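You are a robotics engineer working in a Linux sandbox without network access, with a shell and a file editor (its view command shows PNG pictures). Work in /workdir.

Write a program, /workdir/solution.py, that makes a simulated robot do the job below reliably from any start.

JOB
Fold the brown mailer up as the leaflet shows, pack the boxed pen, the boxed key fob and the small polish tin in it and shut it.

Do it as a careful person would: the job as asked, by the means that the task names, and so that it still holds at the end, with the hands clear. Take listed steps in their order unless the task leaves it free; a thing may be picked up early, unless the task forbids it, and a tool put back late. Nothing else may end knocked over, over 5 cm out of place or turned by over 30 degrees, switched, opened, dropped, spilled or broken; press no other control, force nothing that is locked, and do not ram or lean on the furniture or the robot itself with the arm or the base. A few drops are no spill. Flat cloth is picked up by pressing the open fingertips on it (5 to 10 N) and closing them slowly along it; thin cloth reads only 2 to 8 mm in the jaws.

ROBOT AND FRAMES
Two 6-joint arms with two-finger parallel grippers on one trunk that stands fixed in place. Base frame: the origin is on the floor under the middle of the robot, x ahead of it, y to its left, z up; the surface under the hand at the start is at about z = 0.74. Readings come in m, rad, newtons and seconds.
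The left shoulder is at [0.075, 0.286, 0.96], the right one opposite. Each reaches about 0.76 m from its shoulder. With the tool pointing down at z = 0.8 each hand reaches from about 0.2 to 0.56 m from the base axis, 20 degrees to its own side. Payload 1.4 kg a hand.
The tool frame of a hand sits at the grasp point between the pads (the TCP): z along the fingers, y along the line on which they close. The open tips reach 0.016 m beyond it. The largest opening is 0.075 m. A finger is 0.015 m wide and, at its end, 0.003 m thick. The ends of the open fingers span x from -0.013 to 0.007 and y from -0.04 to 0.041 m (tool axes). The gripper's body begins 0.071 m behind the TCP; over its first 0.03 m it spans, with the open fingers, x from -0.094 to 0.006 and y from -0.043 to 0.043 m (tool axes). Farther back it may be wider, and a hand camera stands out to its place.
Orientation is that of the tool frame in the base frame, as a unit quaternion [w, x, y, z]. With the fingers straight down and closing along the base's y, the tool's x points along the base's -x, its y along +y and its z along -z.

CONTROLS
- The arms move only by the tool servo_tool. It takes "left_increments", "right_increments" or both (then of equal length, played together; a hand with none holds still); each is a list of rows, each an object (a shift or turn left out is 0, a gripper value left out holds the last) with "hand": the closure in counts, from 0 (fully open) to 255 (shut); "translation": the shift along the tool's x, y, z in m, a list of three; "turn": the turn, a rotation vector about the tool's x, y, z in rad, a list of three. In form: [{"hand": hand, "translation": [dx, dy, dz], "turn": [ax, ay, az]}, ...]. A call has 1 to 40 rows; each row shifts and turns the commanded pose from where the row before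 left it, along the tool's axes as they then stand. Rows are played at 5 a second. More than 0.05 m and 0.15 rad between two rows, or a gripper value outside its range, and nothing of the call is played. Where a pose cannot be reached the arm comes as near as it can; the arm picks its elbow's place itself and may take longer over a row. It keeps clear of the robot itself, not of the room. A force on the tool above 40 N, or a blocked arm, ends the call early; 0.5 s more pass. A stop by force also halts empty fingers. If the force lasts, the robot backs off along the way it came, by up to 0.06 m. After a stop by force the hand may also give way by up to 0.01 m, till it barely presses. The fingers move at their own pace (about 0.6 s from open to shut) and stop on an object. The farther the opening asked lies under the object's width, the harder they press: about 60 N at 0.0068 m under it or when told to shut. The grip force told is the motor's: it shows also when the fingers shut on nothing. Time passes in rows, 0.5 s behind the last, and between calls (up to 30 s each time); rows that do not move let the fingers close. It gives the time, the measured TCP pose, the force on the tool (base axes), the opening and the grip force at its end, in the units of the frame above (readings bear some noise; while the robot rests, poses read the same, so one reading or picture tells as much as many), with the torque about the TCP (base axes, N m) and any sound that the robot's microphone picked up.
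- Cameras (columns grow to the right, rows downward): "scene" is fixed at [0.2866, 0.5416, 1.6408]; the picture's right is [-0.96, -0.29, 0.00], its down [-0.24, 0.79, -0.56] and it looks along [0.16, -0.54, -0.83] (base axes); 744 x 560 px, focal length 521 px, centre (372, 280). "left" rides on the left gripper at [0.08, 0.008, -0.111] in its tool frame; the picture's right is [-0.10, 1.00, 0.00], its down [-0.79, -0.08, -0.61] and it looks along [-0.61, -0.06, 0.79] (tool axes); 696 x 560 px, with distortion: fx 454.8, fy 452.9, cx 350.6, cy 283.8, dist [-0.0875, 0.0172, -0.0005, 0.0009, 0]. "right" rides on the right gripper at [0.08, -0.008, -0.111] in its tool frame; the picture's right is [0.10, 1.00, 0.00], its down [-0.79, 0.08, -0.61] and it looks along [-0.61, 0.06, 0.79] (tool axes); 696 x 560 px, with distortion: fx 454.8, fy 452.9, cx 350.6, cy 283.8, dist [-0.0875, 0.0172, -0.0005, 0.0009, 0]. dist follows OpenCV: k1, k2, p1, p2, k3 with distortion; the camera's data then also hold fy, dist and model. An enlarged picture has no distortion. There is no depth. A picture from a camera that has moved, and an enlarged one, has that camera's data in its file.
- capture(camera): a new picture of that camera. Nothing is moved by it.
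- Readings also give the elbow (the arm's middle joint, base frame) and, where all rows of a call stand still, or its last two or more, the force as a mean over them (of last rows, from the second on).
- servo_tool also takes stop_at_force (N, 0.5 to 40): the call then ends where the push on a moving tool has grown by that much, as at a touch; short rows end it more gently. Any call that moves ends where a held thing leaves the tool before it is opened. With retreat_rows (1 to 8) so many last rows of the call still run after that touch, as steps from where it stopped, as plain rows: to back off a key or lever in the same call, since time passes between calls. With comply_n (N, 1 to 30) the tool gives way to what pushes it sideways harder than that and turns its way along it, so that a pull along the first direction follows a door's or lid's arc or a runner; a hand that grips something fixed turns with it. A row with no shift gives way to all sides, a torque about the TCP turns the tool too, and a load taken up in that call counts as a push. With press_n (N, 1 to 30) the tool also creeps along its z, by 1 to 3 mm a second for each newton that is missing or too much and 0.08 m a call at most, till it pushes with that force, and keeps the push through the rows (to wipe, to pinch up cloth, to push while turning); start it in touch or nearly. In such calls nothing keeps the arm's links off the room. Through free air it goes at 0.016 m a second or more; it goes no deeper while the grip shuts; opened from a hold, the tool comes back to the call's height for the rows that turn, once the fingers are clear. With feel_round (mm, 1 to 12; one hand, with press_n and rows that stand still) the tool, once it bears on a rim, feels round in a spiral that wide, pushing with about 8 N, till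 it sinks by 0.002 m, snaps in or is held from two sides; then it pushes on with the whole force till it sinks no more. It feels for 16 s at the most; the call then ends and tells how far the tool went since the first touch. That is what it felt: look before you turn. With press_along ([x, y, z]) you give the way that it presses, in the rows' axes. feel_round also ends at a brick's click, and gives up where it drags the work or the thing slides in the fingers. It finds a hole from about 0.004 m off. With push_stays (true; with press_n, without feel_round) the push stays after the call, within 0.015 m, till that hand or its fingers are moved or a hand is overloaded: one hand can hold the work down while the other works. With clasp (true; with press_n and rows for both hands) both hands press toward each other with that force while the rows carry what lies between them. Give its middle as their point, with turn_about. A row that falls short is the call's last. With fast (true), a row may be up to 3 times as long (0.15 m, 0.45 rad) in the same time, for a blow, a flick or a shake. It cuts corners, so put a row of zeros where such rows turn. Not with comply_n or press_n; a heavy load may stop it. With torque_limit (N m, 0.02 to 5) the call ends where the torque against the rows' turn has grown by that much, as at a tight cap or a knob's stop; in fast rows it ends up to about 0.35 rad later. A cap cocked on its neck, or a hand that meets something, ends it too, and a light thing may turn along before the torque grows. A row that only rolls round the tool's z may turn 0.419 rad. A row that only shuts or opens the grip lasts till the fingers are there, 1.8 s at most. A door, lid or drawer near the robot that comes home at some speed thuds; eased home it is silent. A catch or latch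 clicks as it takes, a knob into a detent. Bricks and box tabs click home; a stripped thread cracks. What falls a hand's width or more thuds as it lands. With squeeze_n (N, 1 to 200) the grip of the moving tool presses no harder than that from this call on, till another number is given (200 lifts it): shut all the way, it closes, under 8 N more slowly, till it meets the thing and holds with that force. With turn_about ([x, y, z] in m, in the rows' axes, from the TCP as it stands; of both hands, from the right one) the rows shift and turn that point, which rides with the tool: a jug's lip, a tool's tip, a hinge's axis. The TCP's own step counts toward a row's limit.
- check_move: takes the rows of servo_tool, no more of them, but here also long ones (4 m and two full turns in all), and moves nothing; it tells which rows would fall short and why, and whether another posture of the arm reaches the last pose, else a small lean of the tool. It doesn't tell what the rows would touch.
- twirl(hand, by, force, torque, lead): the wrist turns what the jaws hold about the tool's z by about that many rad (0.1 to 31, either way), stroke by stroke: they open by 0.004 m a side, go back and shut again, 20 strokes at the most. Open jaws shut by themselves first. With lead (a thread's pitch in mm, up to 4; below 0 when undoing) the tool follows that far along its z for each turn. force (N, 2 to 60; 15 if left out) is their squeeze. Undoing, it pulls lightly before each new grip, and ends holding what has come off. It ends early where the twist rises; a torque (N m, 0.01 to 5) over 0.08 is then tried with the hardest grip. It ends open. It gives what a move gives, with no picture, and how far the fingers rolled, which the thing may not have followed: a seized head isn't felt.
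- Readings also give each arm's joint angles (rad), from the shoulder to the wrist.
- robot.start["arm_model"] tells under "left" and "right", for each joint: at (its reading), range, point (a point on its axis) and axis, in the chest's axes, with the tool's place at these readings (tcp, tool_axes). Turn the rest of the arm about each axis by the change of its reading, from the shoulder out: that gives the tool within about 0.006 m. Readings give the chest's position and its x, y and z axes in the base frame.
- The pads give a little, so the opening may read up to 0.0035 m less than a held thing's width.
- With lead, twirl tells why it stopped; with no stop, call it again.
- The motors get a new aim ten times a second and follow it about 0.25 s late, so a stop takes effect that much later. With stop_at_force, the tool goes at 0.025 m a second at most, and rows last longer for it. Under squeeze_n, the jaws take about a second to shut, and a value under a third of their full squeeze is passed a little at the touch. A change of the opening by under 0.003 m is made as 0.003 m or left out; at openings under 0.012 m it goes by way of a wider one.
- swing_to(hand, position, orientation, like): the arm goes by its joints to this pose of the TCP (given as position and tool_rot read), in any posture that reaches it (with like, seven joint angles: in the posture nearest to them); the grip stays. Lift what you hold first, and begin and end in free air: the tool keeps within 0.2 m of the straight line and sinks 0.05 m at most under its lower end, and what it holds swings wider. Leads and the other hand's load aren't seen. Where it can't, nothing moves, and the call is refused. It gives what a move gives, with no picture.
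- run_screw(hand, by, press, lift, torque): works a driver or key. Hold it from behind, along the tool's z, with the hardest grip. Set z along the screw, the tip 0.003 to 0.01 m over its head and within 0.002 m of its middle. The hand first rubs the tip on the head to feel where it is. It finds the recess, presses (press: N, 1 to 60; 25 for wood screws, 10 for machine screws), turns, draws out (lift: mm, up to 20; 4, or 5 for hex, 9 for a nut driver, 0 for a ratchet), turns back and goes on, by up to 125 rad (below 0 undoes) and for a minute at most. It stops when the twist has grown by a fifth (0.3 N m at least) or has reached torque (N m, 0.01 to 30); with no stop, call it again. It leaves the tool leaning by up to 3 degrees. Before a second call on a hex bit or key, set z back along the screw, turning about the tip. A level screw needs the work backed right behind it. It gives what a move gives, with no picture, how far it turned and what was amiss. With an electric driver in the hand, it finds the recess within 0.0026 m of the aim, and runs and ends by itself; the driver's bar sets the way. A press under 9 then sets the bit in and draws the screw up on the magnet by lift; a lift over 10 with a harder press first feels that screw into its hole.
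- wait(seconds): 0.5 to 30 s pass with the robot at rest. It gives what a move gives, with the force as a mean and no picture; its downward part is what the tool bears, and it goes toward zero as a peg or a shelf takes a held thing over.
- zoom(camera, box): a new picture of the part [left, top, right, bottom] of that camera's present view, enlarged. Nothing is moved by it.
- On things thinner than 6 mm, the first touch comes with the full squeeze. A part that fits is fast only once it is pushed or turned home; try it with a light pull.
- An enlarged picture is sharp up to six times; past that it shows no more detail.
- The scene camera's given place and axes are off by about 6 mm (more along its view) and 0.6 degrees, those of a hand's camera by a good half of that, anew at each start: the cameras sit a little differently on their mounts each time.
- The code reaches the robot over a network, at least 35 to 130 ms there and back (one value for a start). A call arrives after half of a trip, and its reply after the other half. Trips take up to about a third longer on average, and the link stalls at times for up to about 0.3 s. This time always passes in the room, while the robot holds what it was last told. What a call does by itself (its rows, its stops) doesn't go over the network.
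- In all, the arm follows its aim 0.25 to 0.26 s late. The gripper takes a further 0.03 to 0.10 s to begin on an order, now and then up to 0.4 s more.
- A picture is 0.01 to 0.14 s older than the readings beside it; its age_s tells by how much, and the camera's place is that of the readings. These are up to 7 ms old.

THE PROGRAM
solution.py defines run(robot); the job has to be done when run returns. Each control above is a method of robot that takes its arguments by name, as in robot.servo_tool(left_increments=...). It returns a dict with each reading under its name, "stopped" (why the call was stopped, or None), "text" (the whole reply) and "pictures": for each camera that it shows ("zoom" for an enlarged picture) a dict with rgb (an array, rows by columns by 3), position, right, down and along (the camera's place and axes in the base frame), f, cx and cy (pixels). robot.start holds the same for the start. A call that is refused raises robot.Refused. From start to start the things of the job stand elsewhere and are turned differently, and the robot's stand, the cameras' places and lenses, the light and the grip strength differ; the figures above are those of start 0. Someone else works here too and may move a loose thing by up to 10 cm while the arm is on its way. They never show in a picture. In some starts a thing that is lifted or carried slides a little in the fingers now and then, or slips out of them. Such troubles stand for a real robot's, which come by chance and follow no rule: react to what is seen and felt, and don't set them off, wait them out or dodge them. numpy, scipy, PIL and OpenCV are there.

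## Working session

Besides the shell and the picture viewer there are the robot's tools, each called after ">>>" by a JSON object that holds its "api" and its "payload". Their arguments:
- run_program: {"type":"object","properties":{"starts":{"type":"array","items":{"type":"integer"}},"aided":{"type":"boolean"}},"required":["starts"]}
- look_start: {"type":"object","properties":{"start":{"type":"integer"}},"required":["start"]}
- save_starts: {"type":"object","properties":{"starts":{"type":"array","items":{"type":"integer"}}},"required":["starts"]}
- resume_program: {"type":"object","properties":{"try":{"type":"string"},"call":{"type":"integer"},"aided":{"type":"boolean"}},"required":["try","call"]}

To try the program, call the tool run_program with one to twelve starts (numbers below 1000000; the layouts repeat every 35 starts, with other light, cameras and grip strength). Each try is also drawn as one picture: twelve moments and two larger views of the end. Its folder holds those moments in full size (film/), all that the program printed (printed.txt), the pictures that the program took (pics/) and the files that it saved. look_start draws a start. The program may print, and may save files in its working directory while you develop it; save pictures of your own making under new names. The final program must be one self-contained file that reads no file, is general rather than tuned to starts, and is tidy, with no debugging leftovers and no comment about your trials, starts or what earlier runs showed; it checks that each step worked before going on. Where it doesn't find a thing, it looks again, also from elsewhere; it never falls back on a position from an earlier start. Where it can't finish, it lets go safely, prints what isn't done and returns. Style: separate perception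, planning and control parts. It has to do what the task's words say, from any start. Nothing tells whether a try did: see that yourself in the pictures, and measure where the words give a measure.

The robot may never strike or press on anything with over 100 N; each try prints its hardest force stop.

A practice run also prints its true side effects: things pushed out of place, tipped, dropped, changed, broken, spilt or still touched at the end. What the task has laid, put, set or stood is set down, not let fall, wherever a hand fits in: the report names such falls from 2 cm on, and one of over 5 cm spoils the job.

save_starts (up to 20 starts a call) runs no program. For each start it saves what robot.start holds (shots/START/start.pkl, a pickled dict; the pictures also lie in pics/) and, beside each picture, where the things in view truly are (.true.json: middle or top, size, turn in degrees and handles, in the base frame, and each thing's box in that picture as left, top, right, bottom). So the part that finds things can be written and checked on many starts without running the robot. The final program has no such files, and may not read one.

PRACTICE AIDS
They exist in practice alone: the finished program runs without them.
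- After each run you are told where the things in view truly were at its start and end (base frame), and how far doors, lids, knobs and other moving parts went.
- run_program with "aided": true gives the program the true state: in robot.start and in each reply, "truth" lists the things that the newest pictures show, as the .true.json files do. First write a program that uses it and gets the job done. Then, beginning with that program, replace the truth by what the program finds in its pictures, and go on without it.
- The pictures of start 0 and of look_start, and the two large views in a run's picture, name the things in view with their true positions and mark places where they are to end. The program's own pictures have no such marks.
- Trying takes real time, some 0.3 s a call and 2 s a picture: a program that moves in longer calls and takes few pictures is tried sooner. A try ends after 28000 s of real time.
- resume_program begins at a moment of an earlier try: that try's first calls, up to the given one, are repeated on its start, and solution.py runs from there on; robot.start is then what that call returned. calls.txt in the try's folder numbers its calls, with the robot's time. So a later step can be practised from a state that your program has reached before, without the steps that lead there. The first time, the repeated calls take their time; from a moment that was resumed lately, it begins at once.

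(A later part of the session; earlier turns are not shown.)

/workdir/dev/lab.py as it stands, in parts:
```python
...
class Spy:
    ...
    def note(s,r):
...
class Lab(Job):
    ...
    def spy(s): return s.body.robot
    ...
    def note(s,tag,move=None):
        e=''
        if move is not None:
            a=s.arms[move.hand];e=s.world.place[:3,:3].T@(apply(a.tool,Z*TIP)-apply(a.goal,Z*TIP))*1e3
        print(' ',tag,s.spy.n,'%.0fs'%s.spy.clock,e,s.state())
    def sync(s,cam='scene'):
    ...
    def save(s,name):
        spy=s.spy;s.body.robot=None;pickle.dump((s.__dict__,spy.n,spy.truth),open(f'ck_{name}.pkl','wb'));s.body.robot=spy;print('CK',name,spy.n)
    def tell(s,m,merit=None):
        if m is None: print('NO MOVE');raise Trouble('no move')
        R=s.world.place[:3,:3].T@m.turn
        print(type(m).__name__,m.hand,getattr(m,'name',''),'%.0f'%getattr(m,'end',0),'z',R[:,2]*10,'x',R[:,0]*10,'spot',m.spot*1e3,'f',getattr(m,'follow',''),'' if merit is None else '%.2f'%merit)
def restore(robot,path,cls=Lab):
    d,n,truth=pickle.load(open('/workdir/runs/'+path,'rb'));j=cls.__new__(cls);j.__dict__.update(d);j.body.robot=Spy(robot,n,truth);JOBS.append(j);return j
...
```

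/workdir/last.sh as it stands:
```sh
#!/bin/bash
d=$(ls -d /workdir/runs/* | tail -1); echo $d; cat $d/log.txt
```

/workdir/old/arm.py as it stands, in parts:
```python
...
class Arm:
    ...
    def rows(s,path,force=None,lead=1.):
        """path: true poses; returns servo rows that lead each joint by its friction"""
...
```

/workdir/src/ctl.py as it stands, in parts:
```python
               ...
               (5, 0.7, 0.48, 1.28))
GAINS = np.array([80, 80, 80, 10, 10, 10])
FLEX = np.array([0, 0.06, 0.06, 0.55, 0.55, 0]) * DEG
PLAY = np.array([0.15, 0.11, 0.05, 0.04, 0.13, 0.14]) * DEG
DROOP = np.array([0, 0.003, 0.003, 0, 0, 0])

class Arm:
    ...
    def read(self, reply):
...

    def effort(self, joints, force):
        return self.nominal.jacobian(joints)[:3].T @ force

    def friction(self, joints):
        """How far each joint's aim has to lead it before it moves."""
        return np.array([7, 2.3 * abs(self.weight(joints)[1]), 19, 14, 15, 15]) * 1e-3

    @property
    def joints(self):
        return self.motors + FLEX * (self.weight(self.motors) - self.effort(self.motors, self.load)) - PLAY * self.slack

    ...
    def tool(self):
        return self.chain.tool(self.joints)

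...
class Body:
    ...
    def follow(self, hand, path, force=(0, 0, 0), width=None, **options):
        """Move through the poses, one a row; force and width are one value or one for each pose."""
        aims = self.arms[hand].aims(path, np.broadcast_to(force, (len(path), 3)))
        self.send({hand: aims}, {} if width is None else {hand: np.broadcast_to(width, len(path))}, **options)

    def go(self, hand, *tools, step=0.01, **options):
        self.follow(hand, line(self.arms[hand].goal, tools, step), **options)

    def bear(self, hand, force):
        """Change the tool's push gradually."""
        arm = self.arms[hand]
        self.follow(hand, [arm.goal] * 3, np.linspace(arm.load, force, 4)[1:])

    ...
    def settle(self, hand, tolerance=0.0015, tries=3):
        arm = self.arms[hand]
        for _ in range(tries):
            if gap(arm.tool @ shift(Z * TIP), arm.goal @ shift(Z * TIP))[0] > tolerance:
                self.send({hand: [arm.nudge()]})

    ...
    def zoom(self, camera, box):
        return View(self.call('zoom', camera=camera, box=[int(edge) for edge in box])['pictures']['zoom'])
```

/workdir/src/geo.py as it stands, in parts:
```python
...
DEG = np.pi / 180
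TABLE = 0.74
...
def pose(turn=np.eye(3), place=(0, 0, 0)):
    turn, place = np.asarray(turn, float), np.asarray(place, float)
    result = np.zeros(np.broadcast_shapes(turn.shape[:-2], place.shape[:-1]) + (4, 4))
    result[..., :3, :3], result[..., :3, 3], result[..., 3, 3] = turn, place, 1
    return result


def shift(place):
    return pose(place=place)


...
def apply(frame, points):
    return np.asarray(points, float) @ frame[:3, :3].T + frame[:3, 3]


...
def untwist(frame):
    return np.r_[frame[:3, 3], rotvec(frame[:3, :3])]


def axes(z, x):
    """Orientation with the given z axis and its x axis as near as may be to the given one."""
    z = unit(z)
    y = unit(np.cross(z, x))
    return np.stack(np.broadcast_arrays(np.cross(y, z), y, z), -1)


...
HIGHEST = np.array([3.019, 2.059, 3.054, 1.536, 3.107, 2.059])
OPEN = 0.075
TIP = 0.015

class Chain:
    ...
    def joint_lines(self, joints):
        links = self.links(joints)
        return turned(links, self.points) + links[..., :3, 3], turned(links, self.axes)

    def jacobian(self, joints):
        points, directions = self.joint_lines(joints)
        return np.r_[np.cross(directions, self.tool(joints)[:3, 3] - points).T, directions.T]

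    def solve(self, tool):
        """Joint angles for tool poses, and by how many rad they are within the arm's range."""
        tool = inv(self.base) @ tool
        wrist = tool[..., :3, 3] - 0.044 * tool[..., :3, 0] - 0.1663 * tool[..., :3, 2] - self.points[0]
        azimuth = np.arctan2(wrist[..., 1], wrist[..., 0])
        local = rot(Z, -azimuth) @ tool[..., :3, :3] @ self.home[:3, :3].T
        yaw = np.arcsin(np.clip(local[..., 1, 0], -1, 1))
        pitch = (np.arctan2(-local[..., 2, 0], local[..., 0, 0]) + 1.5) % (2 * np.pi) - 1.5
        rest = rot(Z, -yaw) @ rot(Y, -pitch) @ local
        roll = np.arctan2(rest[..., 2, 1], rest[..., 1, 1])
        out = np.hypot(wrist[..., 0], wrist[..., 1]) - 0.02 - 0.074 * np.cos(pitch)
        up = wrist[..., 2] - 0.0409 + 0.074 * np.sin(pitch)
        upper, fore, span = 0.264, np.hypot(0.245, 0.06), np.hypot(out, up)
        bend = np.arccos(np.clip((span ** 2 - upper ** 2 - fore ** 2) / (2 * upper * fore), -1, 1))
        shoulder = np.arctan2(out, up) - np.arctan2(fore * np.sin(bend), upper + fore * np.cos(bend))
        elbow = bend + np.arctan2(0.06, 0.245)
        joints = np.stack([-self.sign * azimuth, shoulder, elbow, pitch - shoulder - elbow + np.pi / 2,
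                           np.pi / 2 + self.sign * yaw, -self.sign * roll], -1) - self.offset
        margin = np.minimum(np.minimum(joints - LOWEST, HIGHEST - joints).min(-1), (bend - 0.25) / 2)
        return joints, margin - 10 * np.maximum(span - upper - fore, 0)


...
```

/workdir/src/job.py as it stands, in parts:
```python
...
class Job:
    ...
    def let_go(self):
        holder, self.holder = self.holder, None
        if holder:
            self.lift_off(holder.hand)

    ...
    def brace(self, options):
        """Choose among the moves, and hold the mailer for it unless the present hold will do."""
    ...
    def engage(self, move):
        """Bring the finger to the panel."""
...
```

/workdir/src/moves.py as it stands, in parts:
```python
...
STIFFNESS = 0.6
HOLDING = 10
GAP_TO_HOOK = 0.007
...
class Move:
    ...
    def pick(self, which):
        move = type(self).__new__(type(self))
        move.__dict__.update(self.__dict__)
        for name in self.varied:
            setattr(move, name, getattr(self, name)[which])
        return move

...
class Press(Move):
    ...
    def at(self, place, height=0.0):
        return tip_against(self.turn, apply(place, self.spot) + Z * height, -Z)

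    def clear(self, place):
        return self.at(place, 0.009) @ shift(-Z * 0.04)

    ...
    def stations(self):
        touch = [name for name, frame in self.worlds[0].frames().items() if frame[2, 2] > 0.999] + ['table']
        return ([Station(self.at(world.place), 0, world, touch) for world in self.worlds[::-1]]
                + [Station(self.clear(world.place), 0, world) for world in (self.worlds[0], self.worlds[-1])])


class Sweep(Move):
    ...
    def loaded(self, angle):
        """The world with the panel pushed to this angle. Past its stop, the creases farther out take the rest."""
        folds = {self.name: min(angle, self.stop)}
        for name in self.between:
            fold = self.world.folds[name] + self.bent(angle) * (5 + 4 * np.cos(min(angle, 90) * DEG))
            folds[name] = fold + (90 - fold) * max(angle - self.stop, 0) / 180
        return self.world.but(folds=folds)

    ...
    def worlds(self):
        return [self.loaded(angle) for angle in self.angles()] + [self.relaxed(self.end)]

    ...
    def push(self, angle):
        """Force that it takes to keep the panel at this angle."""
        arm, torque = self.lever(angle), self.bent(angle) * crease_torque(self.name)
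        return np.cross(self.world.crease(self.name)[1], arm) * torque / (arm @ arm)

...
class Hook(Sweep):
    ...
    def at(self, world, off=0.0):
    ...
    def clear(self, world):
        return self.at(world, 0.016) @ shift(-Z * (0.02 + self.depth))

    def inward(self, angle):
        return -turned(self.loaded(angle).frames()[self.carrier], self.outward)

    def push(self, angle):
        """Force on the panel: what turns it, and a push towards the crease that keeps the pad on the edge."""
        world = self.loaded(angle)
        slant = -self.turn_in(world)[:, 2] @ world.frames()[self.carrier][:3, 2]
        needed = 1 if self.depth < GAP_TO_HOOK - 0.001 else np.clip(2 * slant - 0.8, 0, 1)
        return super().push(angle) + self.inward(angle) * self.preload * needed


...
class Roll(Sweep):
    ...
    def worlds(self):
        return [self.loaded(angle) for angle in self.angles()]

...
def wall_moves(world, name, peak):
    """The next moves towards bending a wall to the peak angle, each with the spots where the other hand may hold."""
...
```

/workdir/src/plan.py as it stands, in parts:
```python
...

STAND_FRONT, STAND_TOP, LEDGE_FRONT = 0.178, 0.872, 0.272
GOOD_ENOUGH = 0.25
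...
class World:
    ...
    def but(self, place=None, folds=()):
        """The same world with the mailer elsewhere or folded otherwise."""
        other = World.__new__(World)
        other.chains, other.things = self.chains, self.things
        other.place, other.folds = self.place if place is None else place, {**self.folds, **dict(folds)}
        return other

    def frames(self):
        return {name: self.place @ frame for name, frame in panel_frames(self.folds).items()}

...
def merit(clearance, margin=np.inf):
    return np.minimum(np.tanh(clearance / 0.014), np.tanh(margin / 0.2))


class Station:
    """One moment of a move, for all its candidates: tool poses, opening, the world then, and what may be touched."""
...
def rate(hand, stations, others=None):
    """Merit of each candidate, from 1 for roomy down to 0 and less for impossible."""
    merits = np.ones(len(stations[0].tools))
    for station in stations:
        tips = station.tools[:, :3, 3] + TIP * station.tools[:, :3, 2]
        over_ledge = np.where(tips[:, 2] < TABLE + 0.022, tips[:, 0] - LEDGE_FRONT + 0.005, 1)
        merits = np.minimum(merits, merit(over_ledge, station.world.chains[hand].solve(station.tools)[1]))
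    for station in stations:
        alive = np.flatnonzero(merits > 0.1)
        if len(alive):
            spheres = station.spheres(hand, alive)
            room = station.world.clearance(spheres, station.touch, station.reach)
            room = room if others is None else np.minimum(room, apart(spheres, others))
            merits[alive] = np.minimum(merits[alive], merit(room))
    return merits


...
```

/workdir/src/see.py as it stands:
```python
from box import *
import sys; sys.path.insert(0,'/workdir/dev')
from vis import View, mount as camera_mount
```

>>> {"api": "resume_program", "payload": {"try": "runs/034_start17", "call": 240, "aided": true}}

```text
start 17: the program ran to its end; ended at 402 s after 2 calls; force stops 0; side effects: mb box is still touched; picture: runs/035_start17/film.png
truly, at the start (base frame, m): brown mailer middle [0.341, 0.09, 0.741], turned -69.0 degrees; boxed pen middle [0.413, -0.265, 0.766], turned -139.0 degrees; brown mailer inside top [0.345, 0.092, 0.743], turned -69.0 degrees; boxed key fob middle [0.37, -0.329, 0.766], turned -139.0 degrees; small polish tin middle [0.29, -0.226, 0.766], turned -139.0 degrees; brown mailer front wall middle [0.251, 0.055, 0.741], turned to 0.0 degrees (shut 90.0, open 0.0); order board middle [0.365, -0.267, 0.749], turned -139.0 degrees; brown mailer right front ear middle [0.299, -0.064, 0.741], turned to -0.0 degrees (shut 90.0, open 0.0); brown mailer right outer wall middle [0.392, -0.039, 0.741], turned to 0.0 degrees (shut 90.0, open 0.0); brown mailer left front ear middle [0.206, 0.174, 0.741], turned to -0.0 degrees (shut 90.0, open 0.0); brown mailer right inner wall middle [0.42, -0.111, 0.741], turned to 0.0 degrees (shut 90.0, open 0.0); brown mailer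 right wall top middle [0.406, -0.076, 0.741], turned to 0.0 degrees (shut 90.0, open 0.0); brown mailer back wall middle [0.432, 0.125, 0.741], turned to -0.0 degrees (shut 90.0, open 0.0); brown mailer left outer wall middle [0.291, 0.219, 0.741], turned to 0.0 degrees (shut 90.0, open 0.0); brown mailer right back ear middle [0.477, 0.006, 0.741], turned to 0.0 degrees (shut 90.0, open 0.0); brown mailer left wall top middle [0.276, 0.256, 0.741], turned to 0.0 degrees (shut 90.0, open 0.0)
truly, at the end (base frame, m): brown mailer middle [0.409, 0.149, 0.741], turned -68.0 degrees; boxed pen middle [0.413, -0.265, 0.766], turned -139.0 degrees; brown mailer inside top [0.413, 0.15, 0.743], turned -68.0 degrees; boxed key fob middle [0.37, -0.329, 0.766], turned -139.0 degrees; small polish tin middle [0.29, -0.226, 0.766], turned -139.0 degrees; brown mailer front wall middle [0.319, 0.112, 0.742], turned to 0.8 degrees (shut 90.0, open 0.0); brown mailer right front ear middle [0.368, -0.005, 0.743], turned to 1.2 degrees (shut 90.0, open 0.0); brown mailer back wall middle [0.471, 0.174, 0.777], turned to 80.9 degrees (shut 90.0, open 0.0); brown mailer right outer wall middle [0.461, 0.02, 0.742], turned to 0.0 degrees (shut 90.0, open 0.0); brown mailer lid middle [0.463, 0.171, 0.87], turned to 22.7 degrees (shut 90.0, open 0.0); brown mailer right back ear middle [0.519, 0.056, 0.775], turned to -1.0 degrees (shut 90.0, open 0.0); brown mailer left front ear middle [0.272, 0.231, 0.742], turned to 0.0 degrees (shut 90.0, open 0.0); brown mailer right wall top middle [0.476, -0.016, 0.742], turned to 0.1 degrees (shut 90.0, open 0.0); brown mailer left outer wall middle [0.357, 0.278, 0.742], turned to 0.0 degrees (shut 90.0, open 0.0); brown mailer right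 lid wing middle [0.508, 0.061, 0.87], turned to 0.3 degrees (shut 90.0, open 0.0); brown mailer left back ear middle [0.423, 0.292, 0.775], turned to -1.0 degrees (shut 90.0, open 0.0)
truly, parts that move: brown mailer front wall turns from 90 (shut) to 0 (open) degrees: 0 at the start, 0 to 1.1 on the way, 0.8 at the end; brown mailer right front ear turns from 90 (shut) to 0 (open) degrees: -0 at the start, -0 to 1.4 on the way, 1.2 at the end; brown mailer right outer wall turns from 90 (shut) to 0 (open) degrees: 0 at the start, 0 to 0 on the way, 0 at the end; brown mailer left front ear turns from 90 (shut) to 0 (open) degrees: -0 at the start, -0 to -0 on the way, 0 at the end; brown mailer right inner wall turns from 90 (shut) to 0 (open) degrees: 0 at the start, 0 to 0 on the way, -0 at the end; brown mailer right wall top turns from 90 (shut) to 0 (open) degrees: 0 at the start, 0 to 0.1 on the way, 0.1 at the end; brown mailer back wall turns from 90 (shut) to 0 (open) degrees: -0 at the start, -0 to 82.9 on the way, 80.9 at the end; brown mailer left outer wall turns from 90 (shut) to 0 (open) degrees: 0 at the start, 0 to 0 on the way, 0 at the end
EXC Trouble("left hand out of reach, approached as far as the arm can: row 3 (row 3: the arm would meet the robot's body; short by 0.019 m and 0.07 rad)")
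```

```bash
cd /workdir; ./last.sh | cut -c1-140
```

```text
/workdir/runs/035_start17
CK fail 242
  File "/workdir/src/ctl.py", line 159, in bear
    self.follow(hand, [arm.goal] * 3, np.linspace(arm.load, force, 4)[1:])
    ~~~~~~~~~~~^^^^^^^^^^^^^^^^^^^^^^^^^^^^^^^^^^^^^^^^^^^^^^^^^^^^^^^^^^^
  File "/workdir/src/ctl.py", line 151, in follow
    self.send({hand: aims}, {} if width is None else {hand: np.broadcast_to(width, len(path))}, **options)
    ~~~~~~~~~^^^^^^^^^^^^^^^^^^^^^^^^^^^^^^^^^^^^^^^^^^^^^^^^^^^^^^^^^^^^^^^^^^^^^^^^^^^^^^^^^^^^^^^^^^^^^
  File "/workdir/src/ctl.py", line 129, in send
    raise Trouble(reply['stopped'] or short[0])
geo.Trouble: left hand out of reach, approached as far as the arm can: row 3 (row 3: the arm would meet the robot's body; short by 0.019 m a

real 2
```

```bash
cd /workdir; cat > solution.py <<'E'
import sys,re; sys.path.insert(0,'/workdir/dev')
from lab import *
@quiet
def run(robot):
    j=restore(robot,'027_start17/ck_cal.pkl');a=j.arms['left']
    def ok(T):
        mid=pose(T[:3,:3],[.4,T[1,3],.9]);rows=[];p=a.command
        for t in (mid,pose(T[:3,:3],[T[0,3],T[1,3],.9]) if 0 else shift(X*.08)@T,T):
            s=untwist(inv(p)@t);rows.append({'translation':s[:3].tolist(),'turn':s[3:].tolist()});p=t
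        t=robot.check_move(left_increments=rows)['text'];return 'short' not in t,t
    for name,R in (('down',axes(-Z,-X)),('fwd35',rot(Y,-.6)@axes(-Z,-X)),('camleft',axes(-Z,Y))):
      for y in (.1,):
        out=[]
        for z in (.62,.66,.69,.71,.73,.75,.78):
            lo,hi=.12,.44;why_=''
            for _ in range(5):
                x=(lo+hi)/2;o,t=ok(pose(R,[x,y,z])@shift(-Z*TIP))
                if o: hi=x
                else: lo=x;why_='B' if 'body' in t else 'r'
            out.append('%.2f:%.3f%s'%(z,hi,why_))
        print(name,y,*out)
E
```

```text
(no output)
```

>>> {"api": "resume_program", "payload": {"try": "runs/027_start17", "call": 35, "aided": true}}

```text
start 17: the program ran to its end; ended at 95 s after 105 calls; force stops 0; side effects: none; picture: runs/036_start17/film.png
truly, at the start (base frame, m): brown mailer middle [0.341, 0.09, 0.741], turned -69.0 degrees; boxed pen middle [0.413, -0.265, 0.766], turned -139.0 degrees; brown mailer inside top [0.345, 0.092, 0.743], turned -69.0 degrees; boxed key fob middle [0.37, -0.329, 0.766], turned -139.0 degrees; small polish tin middle [0.29, -0.226, 0.766], turned -139.0 degrees; brown mailer front wall middle [0.251, 0.055, 0.741], turned to 0.0 degrees (shut 90.0, open 0.0); order board middle [0.365, -0.267, 0.749], turned -139.0 degrees; brown mailer right front ear middle [0.299, -0.064, 0.741], turned to -0.0 degrees (shut 90.0, open 0.0); brown mailer right outer wall middle [0.392, -0.039, 0.741], turned to 0.0 degrees (shut 90.0, open 0.0); brown mailer left front ear middle [0.206, 0.174, 0.741], turned to -0.0 degrees (shut 90.0, open 0.0); brown mailer right inner wall middle [0.42, -0.111, 0.741], turned to 0.0 degrees (shut 90.0, open 0.0); brown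 mailer right wall top middle [0.406, -0.076, 0.741], turned to 0.0 degrees (shut 90.0, open 0.0); brown mailer back wall middle [0.432, 0.125, 0.741], turned to -0.0 degrees (shut 90.0, open 0.0); brown mailer left outer wall middle [0.291, 0.219, 0.741], turned to 0.0 degrees (shut 90.0, open 0.0); brown mailer right back ear middle [0.477, 0.006, 0.741], turned to 0.0 degrees (shut 90.0, open 0.0); brown mailer left wall top middle [0.276, 0.256, 0.741], turned to 0.0 degrees (shut 90.0, open 0.0)
truly, at the end (base frame, m): brown mailer middle [0.341, 0.09, 0.741], turned -69.0 degrees; boxed pen middle [0.413, -0.265, 0.766], turned -139.0 degrees; brown mailer inside top [0.345, 0.092, 0.743], turned -69.0 degrees; boxed key fob middle [0.37, -0.329, 0.766], turned -139.0 degrees; small polish tin middle [0.29, -0.226, 0.766], turned -139.0 degrees; order board middle [0.365, -0.267, 0.749], turned -139.0 degrees; brown mailer right inner wall middle [0.42, -0.111, 0.741], turned to 0.0 degrees (shut 90.0, open 0.0); brown mailer left inner wall middle [0.262, 0.291, 0.741], turned to 0.0 degrees (shut 90.0, open 0.0); brown mailer right wall top middle [0.406, -0.076, 0.741], turned to 0.0 degrees (shut 90.0, open 0.0); brown mailer left wall top middle [0.276, 0.256, 0.741], turned to 0.0 degrees (shut 90.0, open 0.0); brown mailer right front ear middle [0.299, -0.064, 0.741], turned to -0.0 degrees (shut 90.0, open 0.0); brown mailer right outer wall middle [0.392, -0.039, 0.741], turned to 0.0 degrees (shut 90.0, open 0.0); brown mailer left back ear middle [0.384, 0.244, 0.741], turned to 0.0 degrees (shut 90.0, open 0.0); brown mailer left outer wall middle [0.291, 0.219, 0.741], turned to 0.0 degrees (shut 90.0, open 0.0); brown mailer left lid wing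 middle [0.477, 0.271, 0.741], turned to 0.0 degrees (shut 90.0, open 0.0)
truly, parts that move: brown mailer front wall turns from 90 (shut) to 0 (open) degrees: 0 at the start, 0 to 0 on the way, 0 at the end; brown mailer right front ear turns from 90 (shut) to 0 (open) degrees: -0 at the start, -0 to -0 on the way, -0 at the end; brown mailer right outer wall turns from 90 (shut) to 0 (open) degrees: 0 at the start, 0 to 0 on the way, 0 at the end; brown mailer left front ear turns from 90 (shut) to 0 (open) degrees: -0 at the start, -0 to -0 on the way, -0 at the end; brown mailer right inner wall turns from 90 (shut) to 0 (open) degrees: 0 at the start, 0 to 0 on the way, 0 at the end; brown mailer right wall top turns from 90 (shut) to 0 (open) degrees: 0 at the start, 0 to 0 on the way, 0 at the end; brown mailer back wall turns from 90 (shut) to 0 (open) degrees: -0 at the start, -0 to -0 on the way, -0 at the end; brown mailer left outer wall turns from 90 (shut) to 0 (open) degrees: 0 at the start, 0 to 0 on the way, 0 at the end
```

```bash
cd /workdir; ./last.sh | cut -c1-140
```

```text
/workdir/runs/036_start17
down 0.1 0.62:0.170B 0.66:0.270B 0.69:0.270B 0.71:0.270B 0.73:0.260B 0.75:0.170B 0.78:0.180B
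fwd35 0.1 0.62:0.300B 0.66:0.270B 0.69:0.270B 0.71:0.310B 0.73:0.330B 0.75:0.330B 0.78:0.330B
camleft 0.1 0.62:0.210B 0.66:0.190B 0.69:0.210B 0.71:0.230B 0.73:0.230B 0.75:0.230B 0.78:0.230B
real 10
```

```bash
cd /workdir; for r in 011 012 015 016; do echo == $r; cat runs/${r}_*/log.txt runs/${r}_*/printed.txt 2>/dev/null | cut -c1-170 | head -14; done; cat runs/015*/solution.py | head -30
```

```text
== 011
skip
above 44 [array([-147.3,   38.3,   48.5]), array([ 93.2, -62.5, 257.5])] [ 2.3 -0.9  0.4] 0.0 [0.341, 0.09, 0.741] 0
Traceback (most recent call last):
  File "solution.py", line 21, in run
    b.go(left=tip(Rl,[-.15,.04,-.001]),right=tip(Rr,[0.03,-.06,.0]),step=.003,force={'right':[0,0,-5]}); rep('down')
    ~~~~^^^^^^^^^^^^^^^^^^^^^^^^^^^^^^^^^^^^^^^^^^^^^^^^^^^^^^^^^^^^^^^^^^^^^^^^^^^^^^^^^^^^^^^^^^^^^^^
  File "/workdir/dev/arm.py", line 105, in go
    return s.follow({h:line(s.arm[h].goal,v if isinstance(v,list) else [v],step,turn) for h,v in t.items()},grip,force,**kw)
           ~~~~~~~~^^^^^^^^^^^^^^^^^^^^^^^^^^^^^^^^^^^^^^^^^^^^^^^^^^^^^^^^^^^^^^^^^^^^^^^^^^^^^^^^^^^^^^^^^^^^^^^^^^^^^^^^^
  File "/workdir/dev/arm.py", line 103, in follow
== 012
STOPPED 22 None ["row 6 (row 6: the arm would meet the robot's body; short by 0.004 m and 0.0 rad)"]
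Traceback (most recent call last):
  File "solution.py", line 14, in run
    b.swing(left=tip(Rl,[-.15,.04,.05]),right=tip(Rr,[0.03,-.06,.08]),grip={'left':255,'right':255})
    ~~~~~~~^^^^^^^^^^^^^^^^^^^^^^^^^^^^^^^^^^^^^^^^^^^^^^^^^^^^^^^^^^^^^^^^^^^^^^^^^^^^^^^^^^^^^^^^^
  File "/workdir/dev/arm.py", line 115, in swing
    def swing(s,grip={},**t): return s.follow({h:s.swing_path(h,B) for h,B in t.items()},grip)
                                     ~~~~~~~~^^^^^^^^^^^^^^^^^^^^^^^^^^^^^^^^^^^^^^^^^^^^^^^^^
  File "/workdir/dev/arm.py", line 105, in follow
    return s.send({h:s.arm[h].rows(p,force.get(h)) for h,p in paths.items()},grip,**kw)
== 015
left hand would fall short: row 2 (row 2: the arm would meet the robot's body; short by 0.007 m and 0.0 rad; no clear posture reaches the last pose from here; it does wit
every row is in reach
yaw0 0 ['0.264B', '0.255B', '0.172B', '0.172B', '0.172B', '0.172B', '0.084B']
yaw0 0.12 ['0.264B', '0.255B', '0.172B', '0.172B', '0.172B', '0.172B', '0.084B']
yaw0 0.3 ['0.264B', '0.255B', '0.207B', '0.203B', '0.229B', '0.224B', '0.194B']
yaw0 0.42 ['0.264B', '0.255B', '0.172B', '0.172B', '0.172B', '0.172B', '0.098B']
yaw-.6 0 ['0.246B', '0.237B', '0.207B', '0.207B', '0.203B', '0.194B', '0.084B']
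yaw-.6 0.12 ['0.246B', '0.237B', '0.207B', '0.207B', '0.198B', '0.194B', '0.084B']
yaw-.6 0.3 ['0.246B', '0.237B', '0.203B', '0.203B', '0.198B', '0.194B', '0.150B']
yaw-.6 0.42 ['0.207B', '0.207B', '0.207B', '0.207B', '0.198B', '0.194B', '0.111B']
yaw1.2 0 ['0.264x', '0.264x', '0.264x', '0.264x', '0.264x', '0.264x', '0.264x']
yaw1.2 0.12 ['0.224B', '0.224B', '0.224B', '0.224B', '0.220B', '0.203B', '0.163x']
yaw1.2 0.3 ['0.224B', '0.224B', '0.224B', '0.224B', '0.220B', '0.203B', '0.185B']
yaw1.2 0.42 ['0.220B', '0.216B', '0.216B', '0.216B', '0.216B', '0.203B', '0.115B']
== 016
above 26 [array([ 94.1, 173.8,  10. ]), array([ 29.2, -60.1,   9.3])] [-4.3  0.4  1.4] 0.0 -0.0 [0.372, 0.098, 0.741] 0 None
down 28 [array([ 94.1, 174.4,  -0.4]), array([ 27.2, -60. ,   5.4])] [ 0.6 -0.4  2. ] 0.0 0.0 [0.372, 0.098, 0.741] 0 None
in 30 [array([ 97.1, 152.9,   1.6]), array([ 27.3, -60. ,   5.3])] [-5.8  1.5  0.9] -0.0 0.0 [0.372, 0.098, 0.741] 0 None
lift 32 [array([ 94.3, 150.6,   6.3]), array([ 27.3, -60. ,   5.3])] [-0.6 -0.3 -2.4] -0.0 0.0 [0.372, 0.098, 0.741] 0 None
lift 34 [array([ 94.4, 147.8,  15.2]), array([ 27.4, -60. ,   5.4])] [ 0.  -0.4 -2.6] -0.0 0.0 [0.372, 0.098, 0.741] 0 None
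lift 36 [array([ 94.1, 145. ,  23.3]), array([ 27.4, -60. ,   5.4])] [-0.8  1.4 -2.7] 0.0 0.0 [0.372, 0.098, 0.741] 0 None
lift 38 [array([ 94.2, 135.6,  33.7]), array([ 28. , -59.9,   5.7])] [-0.1  1.3 -2.7] 0.0 0.0 [0.372, 0.098, 0.741] 0 None
lift 40 [array([ 93.5, 124.8,  41.8]), array([ 27.9, -59.8,   5.7])] [-0.1  0.7 -2.4] 0.0 0.0 [0.372, 0.098, 0.741] 0 None
away 42 [array([ 93.4, 176.4,  46.9]), array([ 27.9, -59.8,   5.8])] [ 6.  -0.1 -0.9] 0.0 0.0 [0.372, 0.098, 0.741] 0 None
push 44 [array([ 96. , 123.2,  29.9]), array([ 28. , -59.7,   5.9])] [ 0.9  0.1 -2.7] 0.0 0.0 [0.372, 0.098, 0.741] 0 None
away 46 [array([ 94. , 176.7,  31.7]), array([ 28.1, -59.6,   5.8])] [ 5.8 -0.7 -0.8] 0.0 0.0 [0.372, 0.098, 0.741] 0 None
push 48 [array([ 96.1, 110.1,  28.2]), array([ 28. , -59.6,   5.8])] [-0.5  1.6 -2.8] 0.0 0.0 [0.372, 0.098, 0.741] 0 None
away 50 [array([ 93.2, 176.6,  32. ]), array([ 28. , -59.6,   5.8])] [ 5.5  0.1 -1.6] 0.0 0.0 [0.372, 0.098, 0.741] 0 None
push 52 [array([97.3, 93.6, 32.3]), array([ 27.8, -59.8,   5.8])] [-5.3  2.   0.1] 0.0 0.0 [0.372, 0.098, 0.741] 0 None
import sys,pickle; sys.path.insert(0,'/workdir/dev')
from arm import *; from harness import *
@quiet
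def run(robot):
    b=restore(robot,'013_start5/ck_cal.pkl');M=b.M
    a=b.arm['left']
    def ok(Ts):
        rows=[];c=a.cmd
        for T in Ts:
            D=inv(c)@T;c=T;rows.append({'translation':D[:3,3].tolist(),'turn':rotvec(D[:3,:3]).tolist()})
        r=robot.check_move(left_increments=rows);return r['text']
    print(ok([pose(DOWN,[.33,.2,.86]),pose(DOWN,[.2,.12,.75])]))
    print(ok([pose(DOWN,[.33,.2,.86]),pose(DOWN,[.3,.12,.75])]))
    for nm,R in [('yaw0',DOWN),('yaw-.6',rz(-.6)@DOWN),('yaw1.2',rz(1.2)@DOWN),('yaw-1.5',rz(-1.5)@DOWN),('tilt.5',rot([0,-.5,0])@DOWN),('tilt-.5',rot([0,.5,0])@DOWN)]:
      for y in (0,.12,.3,.42):
        out=[]
        for z in (.735,.75,.765,.78,.82,.87,.92):
            lo,hi=.08,.36
            for i in range(6):
                x=(lo+hi)/2
                t=ok([pose(R,[.36,y,.86]),pose(R,[x,y,z])])
                if 'row 2' in t: lo=x;why='B' if 'body' in t else 'x'
                else: hi=x
            out.append('%.3f%s'%(hi,why))
        print(nm,y,out)
```

```bash
cd /workdir; cat > dev/ed.py <<'E'
def sub(f,a,b):
    f='/workdir/'+f;s=open(f).read();assert s.count(a)>=1,(f,a);open(f,'w').write(s.replace(a,b))
def between(f,a,b,new):
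    f='/workdir/'+f;s=open(f).read();i=s.index(a);k=s.index(b,i) if b else len(s);open(f,'w').write(s[:i]+new+s[k:])
E
python3 - <<'E'
import sys;sys.path.insert(0,'dev')
from ed import *
sub('src/plan.py','STAND_FRONT, STAND_TOP, LEDGE_FRONT = 0.178, 0.872, 0.272','STAND_FRONT, STAND_TOP = 0.176, 0.87')
sub('src/plan.py','''        tips = station.tools[:, :3, 3] + TIP * station.tools[:, :3, 2]
        over_ledge = np.where(tips[:, 2] < TABLE + 0.022, tips[:, 0] - LEDGE_FRONT + 0.005, 1)
        merits = np.minimum(merits, merit(over_ledge, station.world.chains[hand].solve(station.tools)[1]))
''','''        merits = np.minimum(merits, merit(np.inf, station.world.chains[hand].solve(station.tools)[1]))
''')
sub('src/plan.py','''    def frames(self):
''','''    def emptied(self):
        other = self.but()
        other.place, other.things = None, {}
        return other

    def frames(self):
''')
sub('src/geo.py','''OPEN = 0.075
''','''GAINS = np.array([80, 80, 80, 10, 10, 10])
FLEX = np.array([0, 0.06, 0.06, 0.55, 0.55, 0]) * DEG
OPEN = 0.075
''')
sub('src/geo.py','''    def solve(self, tool):
''','''    def effort(self, joints, force):
        """Torque on each joint while the fingertips push with the force."""
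        points, directions = self.joint_lines(joints)
        tip = (self.tool(joints) @ shift(Z * TIP))[..., None, :3, 3]
        return np.cross(directions, tip - points) @ force

    def solve(self, tool):
''')
sub('src/ctl.py','''GAINS = np.array([80, 80, 80, 10, 10, 10])
FLEX = np.array([0, 0.06, 0.06, 0.55, 0.55, 0]) * DEG
''','')
sub('src/ctl.py','''    def effort(self, joints, force):
        return self.nominal.jacobian(joints)[:3].T @ force

''','')
sub('src/ctl.py','self.effort(','self.chain.effort(')
sub('src/moves.py','''        return ([Station(self.at(world.place), 0, world, touch) for world in self.worlds[::-1]]
''','''        chain = self.worlds[0].chains[self.hand]
        joints = chain.solve(self.at(self.worlds[-1].place))[0]
        aimed = chain.tool(joints + chain.effort(joints, -Z * HOLDING) * (1 / GAINS + FLEX))
        return ([Station(self.at(world.place), 0, world, touch) for world in self.worlds[::-1]]
                + [Station(aimed, 0, self.worlds[0].emptied(), ['table'], 0.5)]
''')
sub('src/moves.py','HOLDING = 10','HOLDING = 15')
sub('solution.py',open('solution.py').read(),'''import sys; sys.path.insert(0,'/workdir/dev')
from lab import *
@quiet
def run(robot):
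    j=restore(robot,'034_start17/ck_fail.pkl');w=j.world;b=j.body
    j.let_go()
    for P,down in ((3.5,0),(3.5,2),(7,2)):
        j.sync();m=j.brace(wall_moves(w,'front wall',150));m.preload=P;j.tell(m);h=m.hand;a=j.arms[h]
        j.engage(m)
        if down: b.bear(h,m.push(0)-Z*(1+down));j.note('down',m)
        print('tip z',(apply(a.tool,[0,m.side*OPEN/2,TIP])[2]-TABLE)*1e3)
        for ang in (2,4,7,10,14,20,28,36):
            b.follow(h,[m.at(m.loaded(ang))],[m.push(ang)]);e=w.place[:3,:3].T@(apply(a.tool,Z*TIP)-apply(a.goal,Z*TIP))*1e3
            print(ang,e,j.spy.truth['front wall']['now'],j.spy.truth['brown mailer']['centre'],w.place[:3,:3].T@j.spy.last[h+'_force'])
            if e[0]>10: break
        b.bear(h,np.zeros(3));b.go(h,shift(Z*.02)@a.goal,m.clear(w))
    j.save('e')
''')
E
```

```text
(no output)
```

>>> {"api": "resume_program", "payload": {"try": "runs/034_start17", "call": 240, "aided": true}}

```text
start 17: the program ran to its end; ended at 457 s after 49 calls; force stops 0; side effects: mb box is still touched; picture: runs/037_start17/film.png
truly, at the start (base frame, m): brown mailer middle [0.341, 0.09, 0.741], turned -69.0 degrees; boxed pen middle [0.413, -0.265, 0.766], turned -139.0 degrees; brown mailer inside top [0.345, 0.092, 0.743], turned -69.0 degrees; boxed key fob middle [0.37, -0.329, 0.766], turned -139.0 degrees; small polish tin middle [0.29, -0.226, 0.766], turned -139.0 degrees; brown mailer front wall middle [0.251, 0.055, 0.741], turned to 0.0 degrees (shut 90.0, open 0.0); order board middle [0.365, -0.267, 0.749], turned -139.0 degrees; brown mailer right front ear middle [0.299, -0.064, 0.741], turned to -0.0 degrees (shut 90.0, open 0.0); brown mailer right outer wall middle [0.392, -0.039,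 0.741], turned to 0.0 degrees (shut 90.0, open 0.0); brown mailer left front ear middle [0.206, 0.174, 0.741], turned to -0.0 degrees (shut 90.0, open 0.0); brown mailer right inner wall middle [0.42, -0.111, 0.741], turned to 0.0 degrees (shut 90.0, open 0.0); brown mailer right wall top middle [0.406, -0.076, 0.741], turned to 0.0 degrees (shut 90.0, open 0.0); brown mailer back wall middle [0.432, 0.125, 0.741], turned to -0.0 degrees (shut 90.0, open 0.0); brown mailer left outer wall middle [0.291, 0.219, 0.741], turned to 0.0 degrees (shut 90.0, open 0.0); brown mailer right back ear middle [0.477, 0.006, 0.741], turned to 0.0 degrees (shut 90.0, open 0.0); brown mailer left wall top middle [0.276, 0.256, 0.741], turned to 0.0 degrees (shut 90.0, open 0.0)
truly, at the end (base frame, m): brown mailer middle [0.413, 0.152, 0.741], turned -65.0 degrees; boxed pen middle [0.413, -0.265, 0.766], turned -139.0 degrees; brown mailer inside top [0.417, 0.154, 0.743], turned -65.0 degrees; brown mailer right front ear middle [0.382, -0.004, 0.742], turned to 1.2 degrees (shut 90.0, open 0.0); brown mailer back wall middle [0.474, 0.181, 0.777], turned to 80.5 degrees (shut 90.0, open 0.0); brown mailer front wall middle [0.326, 0.111, 0.741], turned to 0.0 degrees (shut 90.0, open 0.0); brown mailer left outer wall middle [0.353, 0.278, 0.742], turned to 0.0 degrees (shut 90.0, open 0.0); brown mailer left back ear middle [0.419, 0.296, 0.775], turned to -1.0 degrees (shut 90.0, open 0.0); brown mailer lid middle [0.467, 0.178, 0.87], turned to 22.5 degrees (shut 90.0, open 0.0); brown mailer left front ear middle [0.272, 0.226, 0.742], turned to 0.0 degrees (shut 90.0, open 0.0); brown mailer left wall top middle [0.337, 0.313, 0.742], turned to 0.0 degrees (shut 90.0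, open 0.0); brown mailer left lid wing middle [0.415, 0.285, 0.87], turned to 1.3 degrees (shut 90.0, open 0.0); brown mailer right outer wall middle [0.473, 0.027, 0.742], turned to 0.0 degrees (shut 90.0, open 0.0); brown mailer right wall top middle [0.49, -0.008, 0.742], turned to 0.1 degrees (shut 90.0, open 0.0); brown mailer left inner wall middle [0.32, 0.347, 0.742], turned to -0.0 degrees (shut 90.0, open 0.0); brown mailer right back ear middle [0.529, 0.066, 0.775], turned to -1.0 degrees (shut 90.0, open 0.0)
truly, parts that move: brown mailer front wall turns from 90 (shut) to 0 (open) degrees: 0 at the start, 0 to 5.8 on the way, 0 at the end; brown mailer right front ear turns from 90 (shut) to 0 (open) degrees: -0 at the start, -0 to 1.2 on the way, 1.2 at the end; brown mailer right outer wall turns from 90 (shut) to 0 (open) degrees: 0 at the start, 0 to 0 on the way, 0 at the end; brown mailer left front ear turns from 90 (shut) to 0 (open) degrees: -0 at the start, -0 to -0 on the way, 0 at the end; brown mailer right inner wall turns from 90 (shut) to 0 (open) degrees: 0 at the start, 0 to 0 on the way, -0 at the end; brown mailer right wall top turns from 90 (shut) to 0 (open) degrees: 0 at the start, 0 to 0.1 on the way, 0.1 at the end; brown mailer back wall turns from 90 (shut) to 0 (open) degrees: -0 at the start, -0 to 80.9 on the way, 80.5 at the end; brown mailer left outer wall turns from 90 (shut) to 0 (open) degrees: 0 at the start, 0 to 0 on the way, 0 at the end
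```

```bash
cd /workdir; ./last.sh | cut -c1-140
```

```text
/workdir/runs/037_start17
Press left  0 z [ 2.9 -5.4 -7.9] x [ 1.9  8.4 -5. ] spot [10. 30.  3.] f  0.59
Hook right front wall 42 z [ 2.2  1.9 -9.6] x [-1.3  9.8  1.7] spot [-131.5  -75.     0. ] f 0.6 
  in 257 424s [-1.8 -1.   2.6] (0.409 0.149 0.741 y22 t0) BW=81 L=23
tip z 1.8380154000643412
2 [-1.5 -1.5 -0.2] 0.4 [0.409, 0.149, 0.741] [-7.7 -2.  -1.7]
4 [16.4  2.4 10.5] 1.1 [0.41, 0.15, 0.741] [-3.7 -0.9  0.7]
Hook right front wall 42 z [ 2.2  1.9 -9.6] x [-1.3  9.8  1.7] spot [-131.5  -75.     0. ] f 0.6 
  in 271 438s [-14.5  -2.2   0.6] (0.410 0.150 0.741 y23 t0) BW=81 L=23
  down 272 439s [ 1.2 -1.7  3.5] (0.410 0.150 0.741 y23 t0) BW=81 L=23
tip z 2.269565315426103
2 [ 0.5 -2.6 -0.4] 1.0 [0.41, 0.15, 0.741] [-3.6 -0.5 -3.4]
4 [ 1.1 -2.3  1.1] 3.7 [0.41, 0.15, 0.741] [-9.  -2.1  0.2]
7 [ 0.9 -2.1  0.2] 5.8 [0.411, 0.15, 0.741] [-9.  -1.3  0. ]
10 [16.3  0.1  9.3] 0.2 [0.411, 0.151, 0.741] [-4.  -0.3  1. ]
Hook right front wall 42 z [ 2.2  1.9 -9.6] x [-1.3  9.8  1.7] spot [-131.5  -75.     0. ] f 0.6 
  in 285 452s [40.6  3.  22.9] (0.413 0.152 0.741 y25 t0) BW=80 L=22
  down 286 454s [46.1  1.3 24.1] (0.413 0.152 0.741 y25 t0) BW=80 L=22
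tip z 17.10533390783331
2 [50.8  0.5 24.3] 0.0 [0.413, 0.152, 0.741] [-3.4  0.2 -0.3]
CK e 289
real 59
```

```bash
cd /workdir; cat > solution.py <<'E'
import sys; sys.path.insert(0,'/workdir/dev')
from lab import *
@quiet
def run(robot):
    j=restore(robot,'037_start17/ck_e.pkl');w=j.world;b=j.body
    j.sync();h='right';a=j.arms[h]
    for tilt,lean,skew,P in ((10,0,0,3),(10,10,12,3),(0,10,12,3),(-8,0,0,3),(-8,10,12,3),(0,0,0,3),(22,10,12,3),(10,-10,-12,3),(10,10,12,5),(0,10,12,5),(10,10,12,1.5),(-8,0,0,5)):
        j.sync(None)
        m=wall_moves(w,'front wall',150)[1][0].pick(0);m.preload=P;m.follow=.6;m.spot=np.array([-.1315,-.085,0])
        R=axes(-Z,Y)                        # camera towards +v; the pad of the outer finger faces +u
        R=rot(Z,-skew*DEG)@rot(Y,-tilt*DEG)@rot(X,-lean*DEG)@R
        m.turn=w.place[:3,:3]@R;m.side=np.sign(-R[0,1])
        c=R@[.0065,0,0]
        def err(): return w.place[:3,:3].T@(apply(a.tool,Z*TIP)-apply(a.goal,Z*TIP))*1e3
        near,there=shift(-Z*.002)@m.at(w,.01),shift(-Z*.002)@m.at(w)
        b.go(h,shift(Z*.015)@near,width=OPEN);b.go(h,shift(Z*.006)@near);b.settle(h)
        b.go(h,near,step=.003);b.bear(h,-2*Z);e0=err()
        b.go(h,there,step=.003,force=-2*Z);b.bear(h,m.push(0)-1.5*Z)
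        for k in range(4):
            if err()[0]>-3.5: break
            b.bear(h,m.push(0)-1.5*Z+m.inward(0)*1.5*(k+1))
        out=[(tilt,lean,skew,P),c*1e3,e0,k,err()]
        for angs in ((2,4,6),(8,10,12)):
            b.follow(h,[m.at(m.loaded(x)) for x in angs],[m.push(x) for x in angs]);out+=[j.spy.truth['front wall']['now']]
        print(*out,err(),j.spy.truth['brown mailer']['centre'][:2])
        b.follow(h,[m.at(m.loaded(x)) for x in (9,6,4)]);b.go(h,shift(Z*.015)@a.goal)
    j.save('e')
E
```

```text
(no output)
```

>>> {"api": "resume_program", "payload": {"try": "runs/037_start17", "call": 289, "aided": true}}

```text
start 17: the program ran to its end; ended at 544 s after 88 calls; force stops 1, the hardest at 40 N; side effects: mb box is still touched; picture: runs/038_start17/film.png
truly, at the start (base frame, m): brown mailer middle [0.341, 0.09, 0.741], turned -69.0 degrees; boxed pen middle [0.413, -0.265, 0.766], turned -139.0 degrees; brown mailer inside top [0.345, 0.092, 0.743], turned -69.0 degrees; boxed key fob middle [0.37, -0.329, 0.766], turned -139.0 degrees; small polish tin middle [0.29, -0.226, 0.766], turned -139.0 degrees; brown mailer front wall middle [0.251, 0.055, 0.741], turned to 0.0 degrees (shut 90.0, open 0.0); order board middle [0.365, -0.267, 0.749], turned -139.0 degrees; brown mailer right front ear middle [0.299, -0.064, 0.741], turned to -0.0 degrees (shut 90.0, open 0.0); brown mailer right outer wall middle [0.392, -0.039, 0.741], turned to 0.0 degrees (shut 90.0, open 0.0); brown mailer left front ear middle [0.206, 0.174, 0.741], turned to -0.0 degrees (shut 90.0, open 0.0); brown mailer right inner wall middle [0.42, -0.111, 0.741], turned to 0.0 degrees (shut 90.0, open 0.0); brown mailer right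 wall top middle [0.406, -0.076, 0.741], turned to 0.0 degrees (shut 90.0, open 0.0); brown mailer back wall middle [0.432, 0.125, 0.741], turned to -0.0 degrees (shut 90.0, open 0.0); brown mailer left outer wall middle [0.291, 0.219, 0.741], turned to 0.0 degrees (shut 90.0, open 0.0); brown mailer right back ear middle [0.477, 0.006, 0.741], turned to 0.0 degrees (shut 90.0, open 0.0); brown mailer left wall top middle [0.276, 0.256, 0.741], turned to 0.0 degrees (shut 90.0, open 0.0)
truly, at the end (base frame, m): brown mailer middle [0.415, 0.154, 0.741], turned -63.0 degrees; boxed pen middle [0.413, -0.265, 0.766], turned -139.0 degrees; brown mailer inside top [0.418, 0.155, 0.743], turned -63.0 degrees; boxed key fob middle [0.37, -0.329, 0.766], turned -139.0 degrees; small polish tin middle [0.29, -0.226, 0.766], turned -139.0 degrees; brown mailer right front ear middle [0.386, -0.003, 0.742], turned to 1.1 degrees (shut 90.0, open 0.0); brown mailer back wall middle [0.476, 0.184, 0.776], turned to 78.8 degrees (shut 90.0, open 0.0); brown mailer front wall middle [0.328, 0.11, 0.742], turned to 0.6 degrees (shut 90.0, open 0.0); brown mailer left outer wall middle [0.353, 0.278, 0.742], turned to 0.0 degrees (shut 90.0, open 0.0); brown mailer right outer wall middle [0.477, 0.029, 0.742], turned to 0.0 degrees (shut 90.0, open 0.0); brown mailer left back ear middle [0.419, 0.298, 0.775], turned to -0.9 degrees (shut 90.0, open 0.0); brown mailer right wall top middle [0.494, -0.006, 0.742], turned to 0.1 degrees (shut 90.0, open 0.0); brown mailer lid middle [0.472, 0.182, 0.87], turned to 22.3 degrees (shut 90.0, open 0.0); brown mailer left front ear middle [0.272, 0.225, 0.742], turned to 0.0 degrees (shut 90.0, open 0.0); brown mailer left wall top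 middle [0.335, 0.313, 0.742], turned to 0.0 degrees (shut 90.0, open 0.0); brown mailer left lid wing middle [0.418, 0.288, 0.87], turned to 1.3 degrees (shut 90.0, open 0.0)
truly, parts that move: brown mailer front wall turns from 90 (shut) to 0 (open) degrees: 0 at the start, 0 to 5.8 on the way, 0.6 at the end; brown mailer right front ear turns from 90 (shut) to 0 (open) degrees: -0 at the start, -0 to 1.2 on the way, 1.1 at the end; brown mailer right outer wall turns from 90 (shut) to 0 (open) degrees: 0 at the start, 0 to 0 on the way, 0 at the end; brown mailer left front ear turns from 90 (shut) to 0 (open) degrees: -0 at the start, -0 to -0 on the way, 0 at the end; brown mailer right inner wall turns from 90 (shut) to 0 (open) degrees: 0 at the start, 0 to 0 on the way, -0 at the end; brown mailer right wall top turns from 90 (shut) to 0 (open) degrees: 0 at the start, 0 to 0.1 on the way, 0.1 at the end; brown mailer back wall turns from 90 (shut) to 0 (open) degrees: -0 at the start, -0 to 80.9 on the way, 78.8 at the end; brown mailer left outer wall turns from 90 (shut) to 0 (open) degrees: 0 at the start, 0 to 0 on the way, 0 at the end
EXC Trouble('stopped in row 3 (right hand): the force on the tool passed its limit at 40 N (the readings are from after the stop); the commanded pose is now the measured one')
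```

```bash
cd /workdir; ./last.sh | cut -c1-160
```

```text
/workdir/runs/038_start17
(10, 0, 0, 3) [0.  6.5 0. ] [-1.2 -0.4  2.5] 0 [-0.1 -0.8  3.3] 0.8 0.8 [33.2  6.1 17.4] [0.414, 0.152]
(10, 10, 12, 3) [ 1.5  6.2 -1.1] [-8.9  0.7  2.2] 0 [-1.8  1.5  2.9] 4.3 0.7 [24.4  6.1 12.8] [0.414, 0.153]
(0, 10, 12, 3) [ 1.3  6.3 -1.1] [-2.3  2.8  4.1] 0 [1.8 4.  5.1] 0.0 0.0 [12.2  3.8  8.2] [0.414, 0.153]
(-8, 0, 0, 3) [0.  6.5 0. ] [-1.5 -0.  14.1] 1 [-2.5 -1.4 15.2] 0.0 0.0 [28.   3.4  7.3] [0.414, 0.153]
(-8, 10, 12, 3) [ 1.2  6.3 -1.1] [-0.2  3.9 14.9] 2 [-2.6  3.4 15.2] 0.0 0.0 [-12.2   1.7  11.9] [0.414, 0.153]
(0, 0, 0, 3) [0.  6.5 0. ] [1.3 0.3 5. ] 0 [ 3.  -2.   4.3] 0.6 0.6 [30.9  5.5 10.7] [0.415, 0.154]
CK fail 377
  File "solution.py", line 26, in run
    b.follow(h,[m.at(m.loaded(x)) for x in (9,6,4)]);b.go(h,shift(Z*.015)@a.goal)
    ~~~~~~~~^^^^^^^^^^^^^^^^^^^^^^^^^^^^^^^^^^^^^^^^
  File "/workdir/src/ctl.py", line 146, in follow
    self.send({hand: aims}, {} if width is None else {hand: np.broadcast_to(width, len(path))}, **options)
    ~~~~~~~~~^^^^^^^^^^^^^^^^^^^^^^^^^^^^^^^^^^^^^^^^^^^^^^^^^^^^^^^^^^^^^^^^^^^^^^^^^^^^^^^^^^^^^^^^^^^^^
  File "/workdir/src/ctl.py", line 124, in send
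    raise Trouble(reply['stopped'] or short[0])
geo.Trouble: stopped in row 3 (right hand): the force on the tool passed its limit at 40 N (the readings are from after the stop); the commanded pose is now the

real 110
```

```bash
cd /workdir; cat > solution.py <<'E'
import sys; sys.path.insert(0,'/workdir/dev')
from lab import *
@quiet
def run(robot):
    j=restore(robot,'037_start17/ck_e.pkl');w=j.world;b=j.body
    j.sync();h='right';a=j.arms[h];ims=[]
    for tilt,lean,skew,P in ((10,0,0,2),(25,0,0,2)):
        j.sync(None)
        m=wall_moves(w,'front wall',150)[1][0].pick(0);m.preload=P;m.follow=.6;m.spot=np.array([-.1315,-.085,0])
        R=rot(Z,-skew*DEG)@rot(Y,-tilt*DEG)@rot(X,-lean*DEG)@axes(-Z,Y)
        m.turn=w.place[:3,:3]@R;m.side=np.sign(-R[0,1])
        def err(): return w.place[:3,:3].T@(apply(a.tool,Z*TIP)-apply(a.goal,Z*TIP))*1e3
        def snap(tag):
            p=apply(inv(a.mount),[.003,m.side*OPEN/2,TIP]);c=p[:2]/p[2]*454+[350,284]
            ims.append(cv2.resize(b.zoom(h,[c[0]-50,c[1]-40,c[0]+50,c[1]+40]).rgb,(320,256),interpolation=cv2.INTER_AREA));print(tag,err(),j.spy.truth['front wall']['now'])
        near,there=shift(-Z*.002)@m.at(w,.008),shift(-Z*.002)@m.at(w)
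        b.go(h,shift(Z*.015)@near,width=OPEN);b.go(h,shift(Z*.006)@near);b.settle(h)
        b.go(h,near,step=.003);b.bear(h,-1*Z);snap('near')
        b.go(h,there,step=.003,force=-1*Z);b.bear(h,m.push(0)-1*Z);snap('in')
        for x in (2,4,6,8):
            b.follow(h,[m.at(m.loaded(x))],[m.push(x)]);snap(x)
        b.bear(h,np.zeros(3));b.go(h,shift(Z*.015)@a.goal)
    cv2.imwrite('tips.png',np.vstack([np.hstack(ims[k:k+3]) for k in range(0,12,3)])[...,::-1])
E
```

```text
(no output)
```

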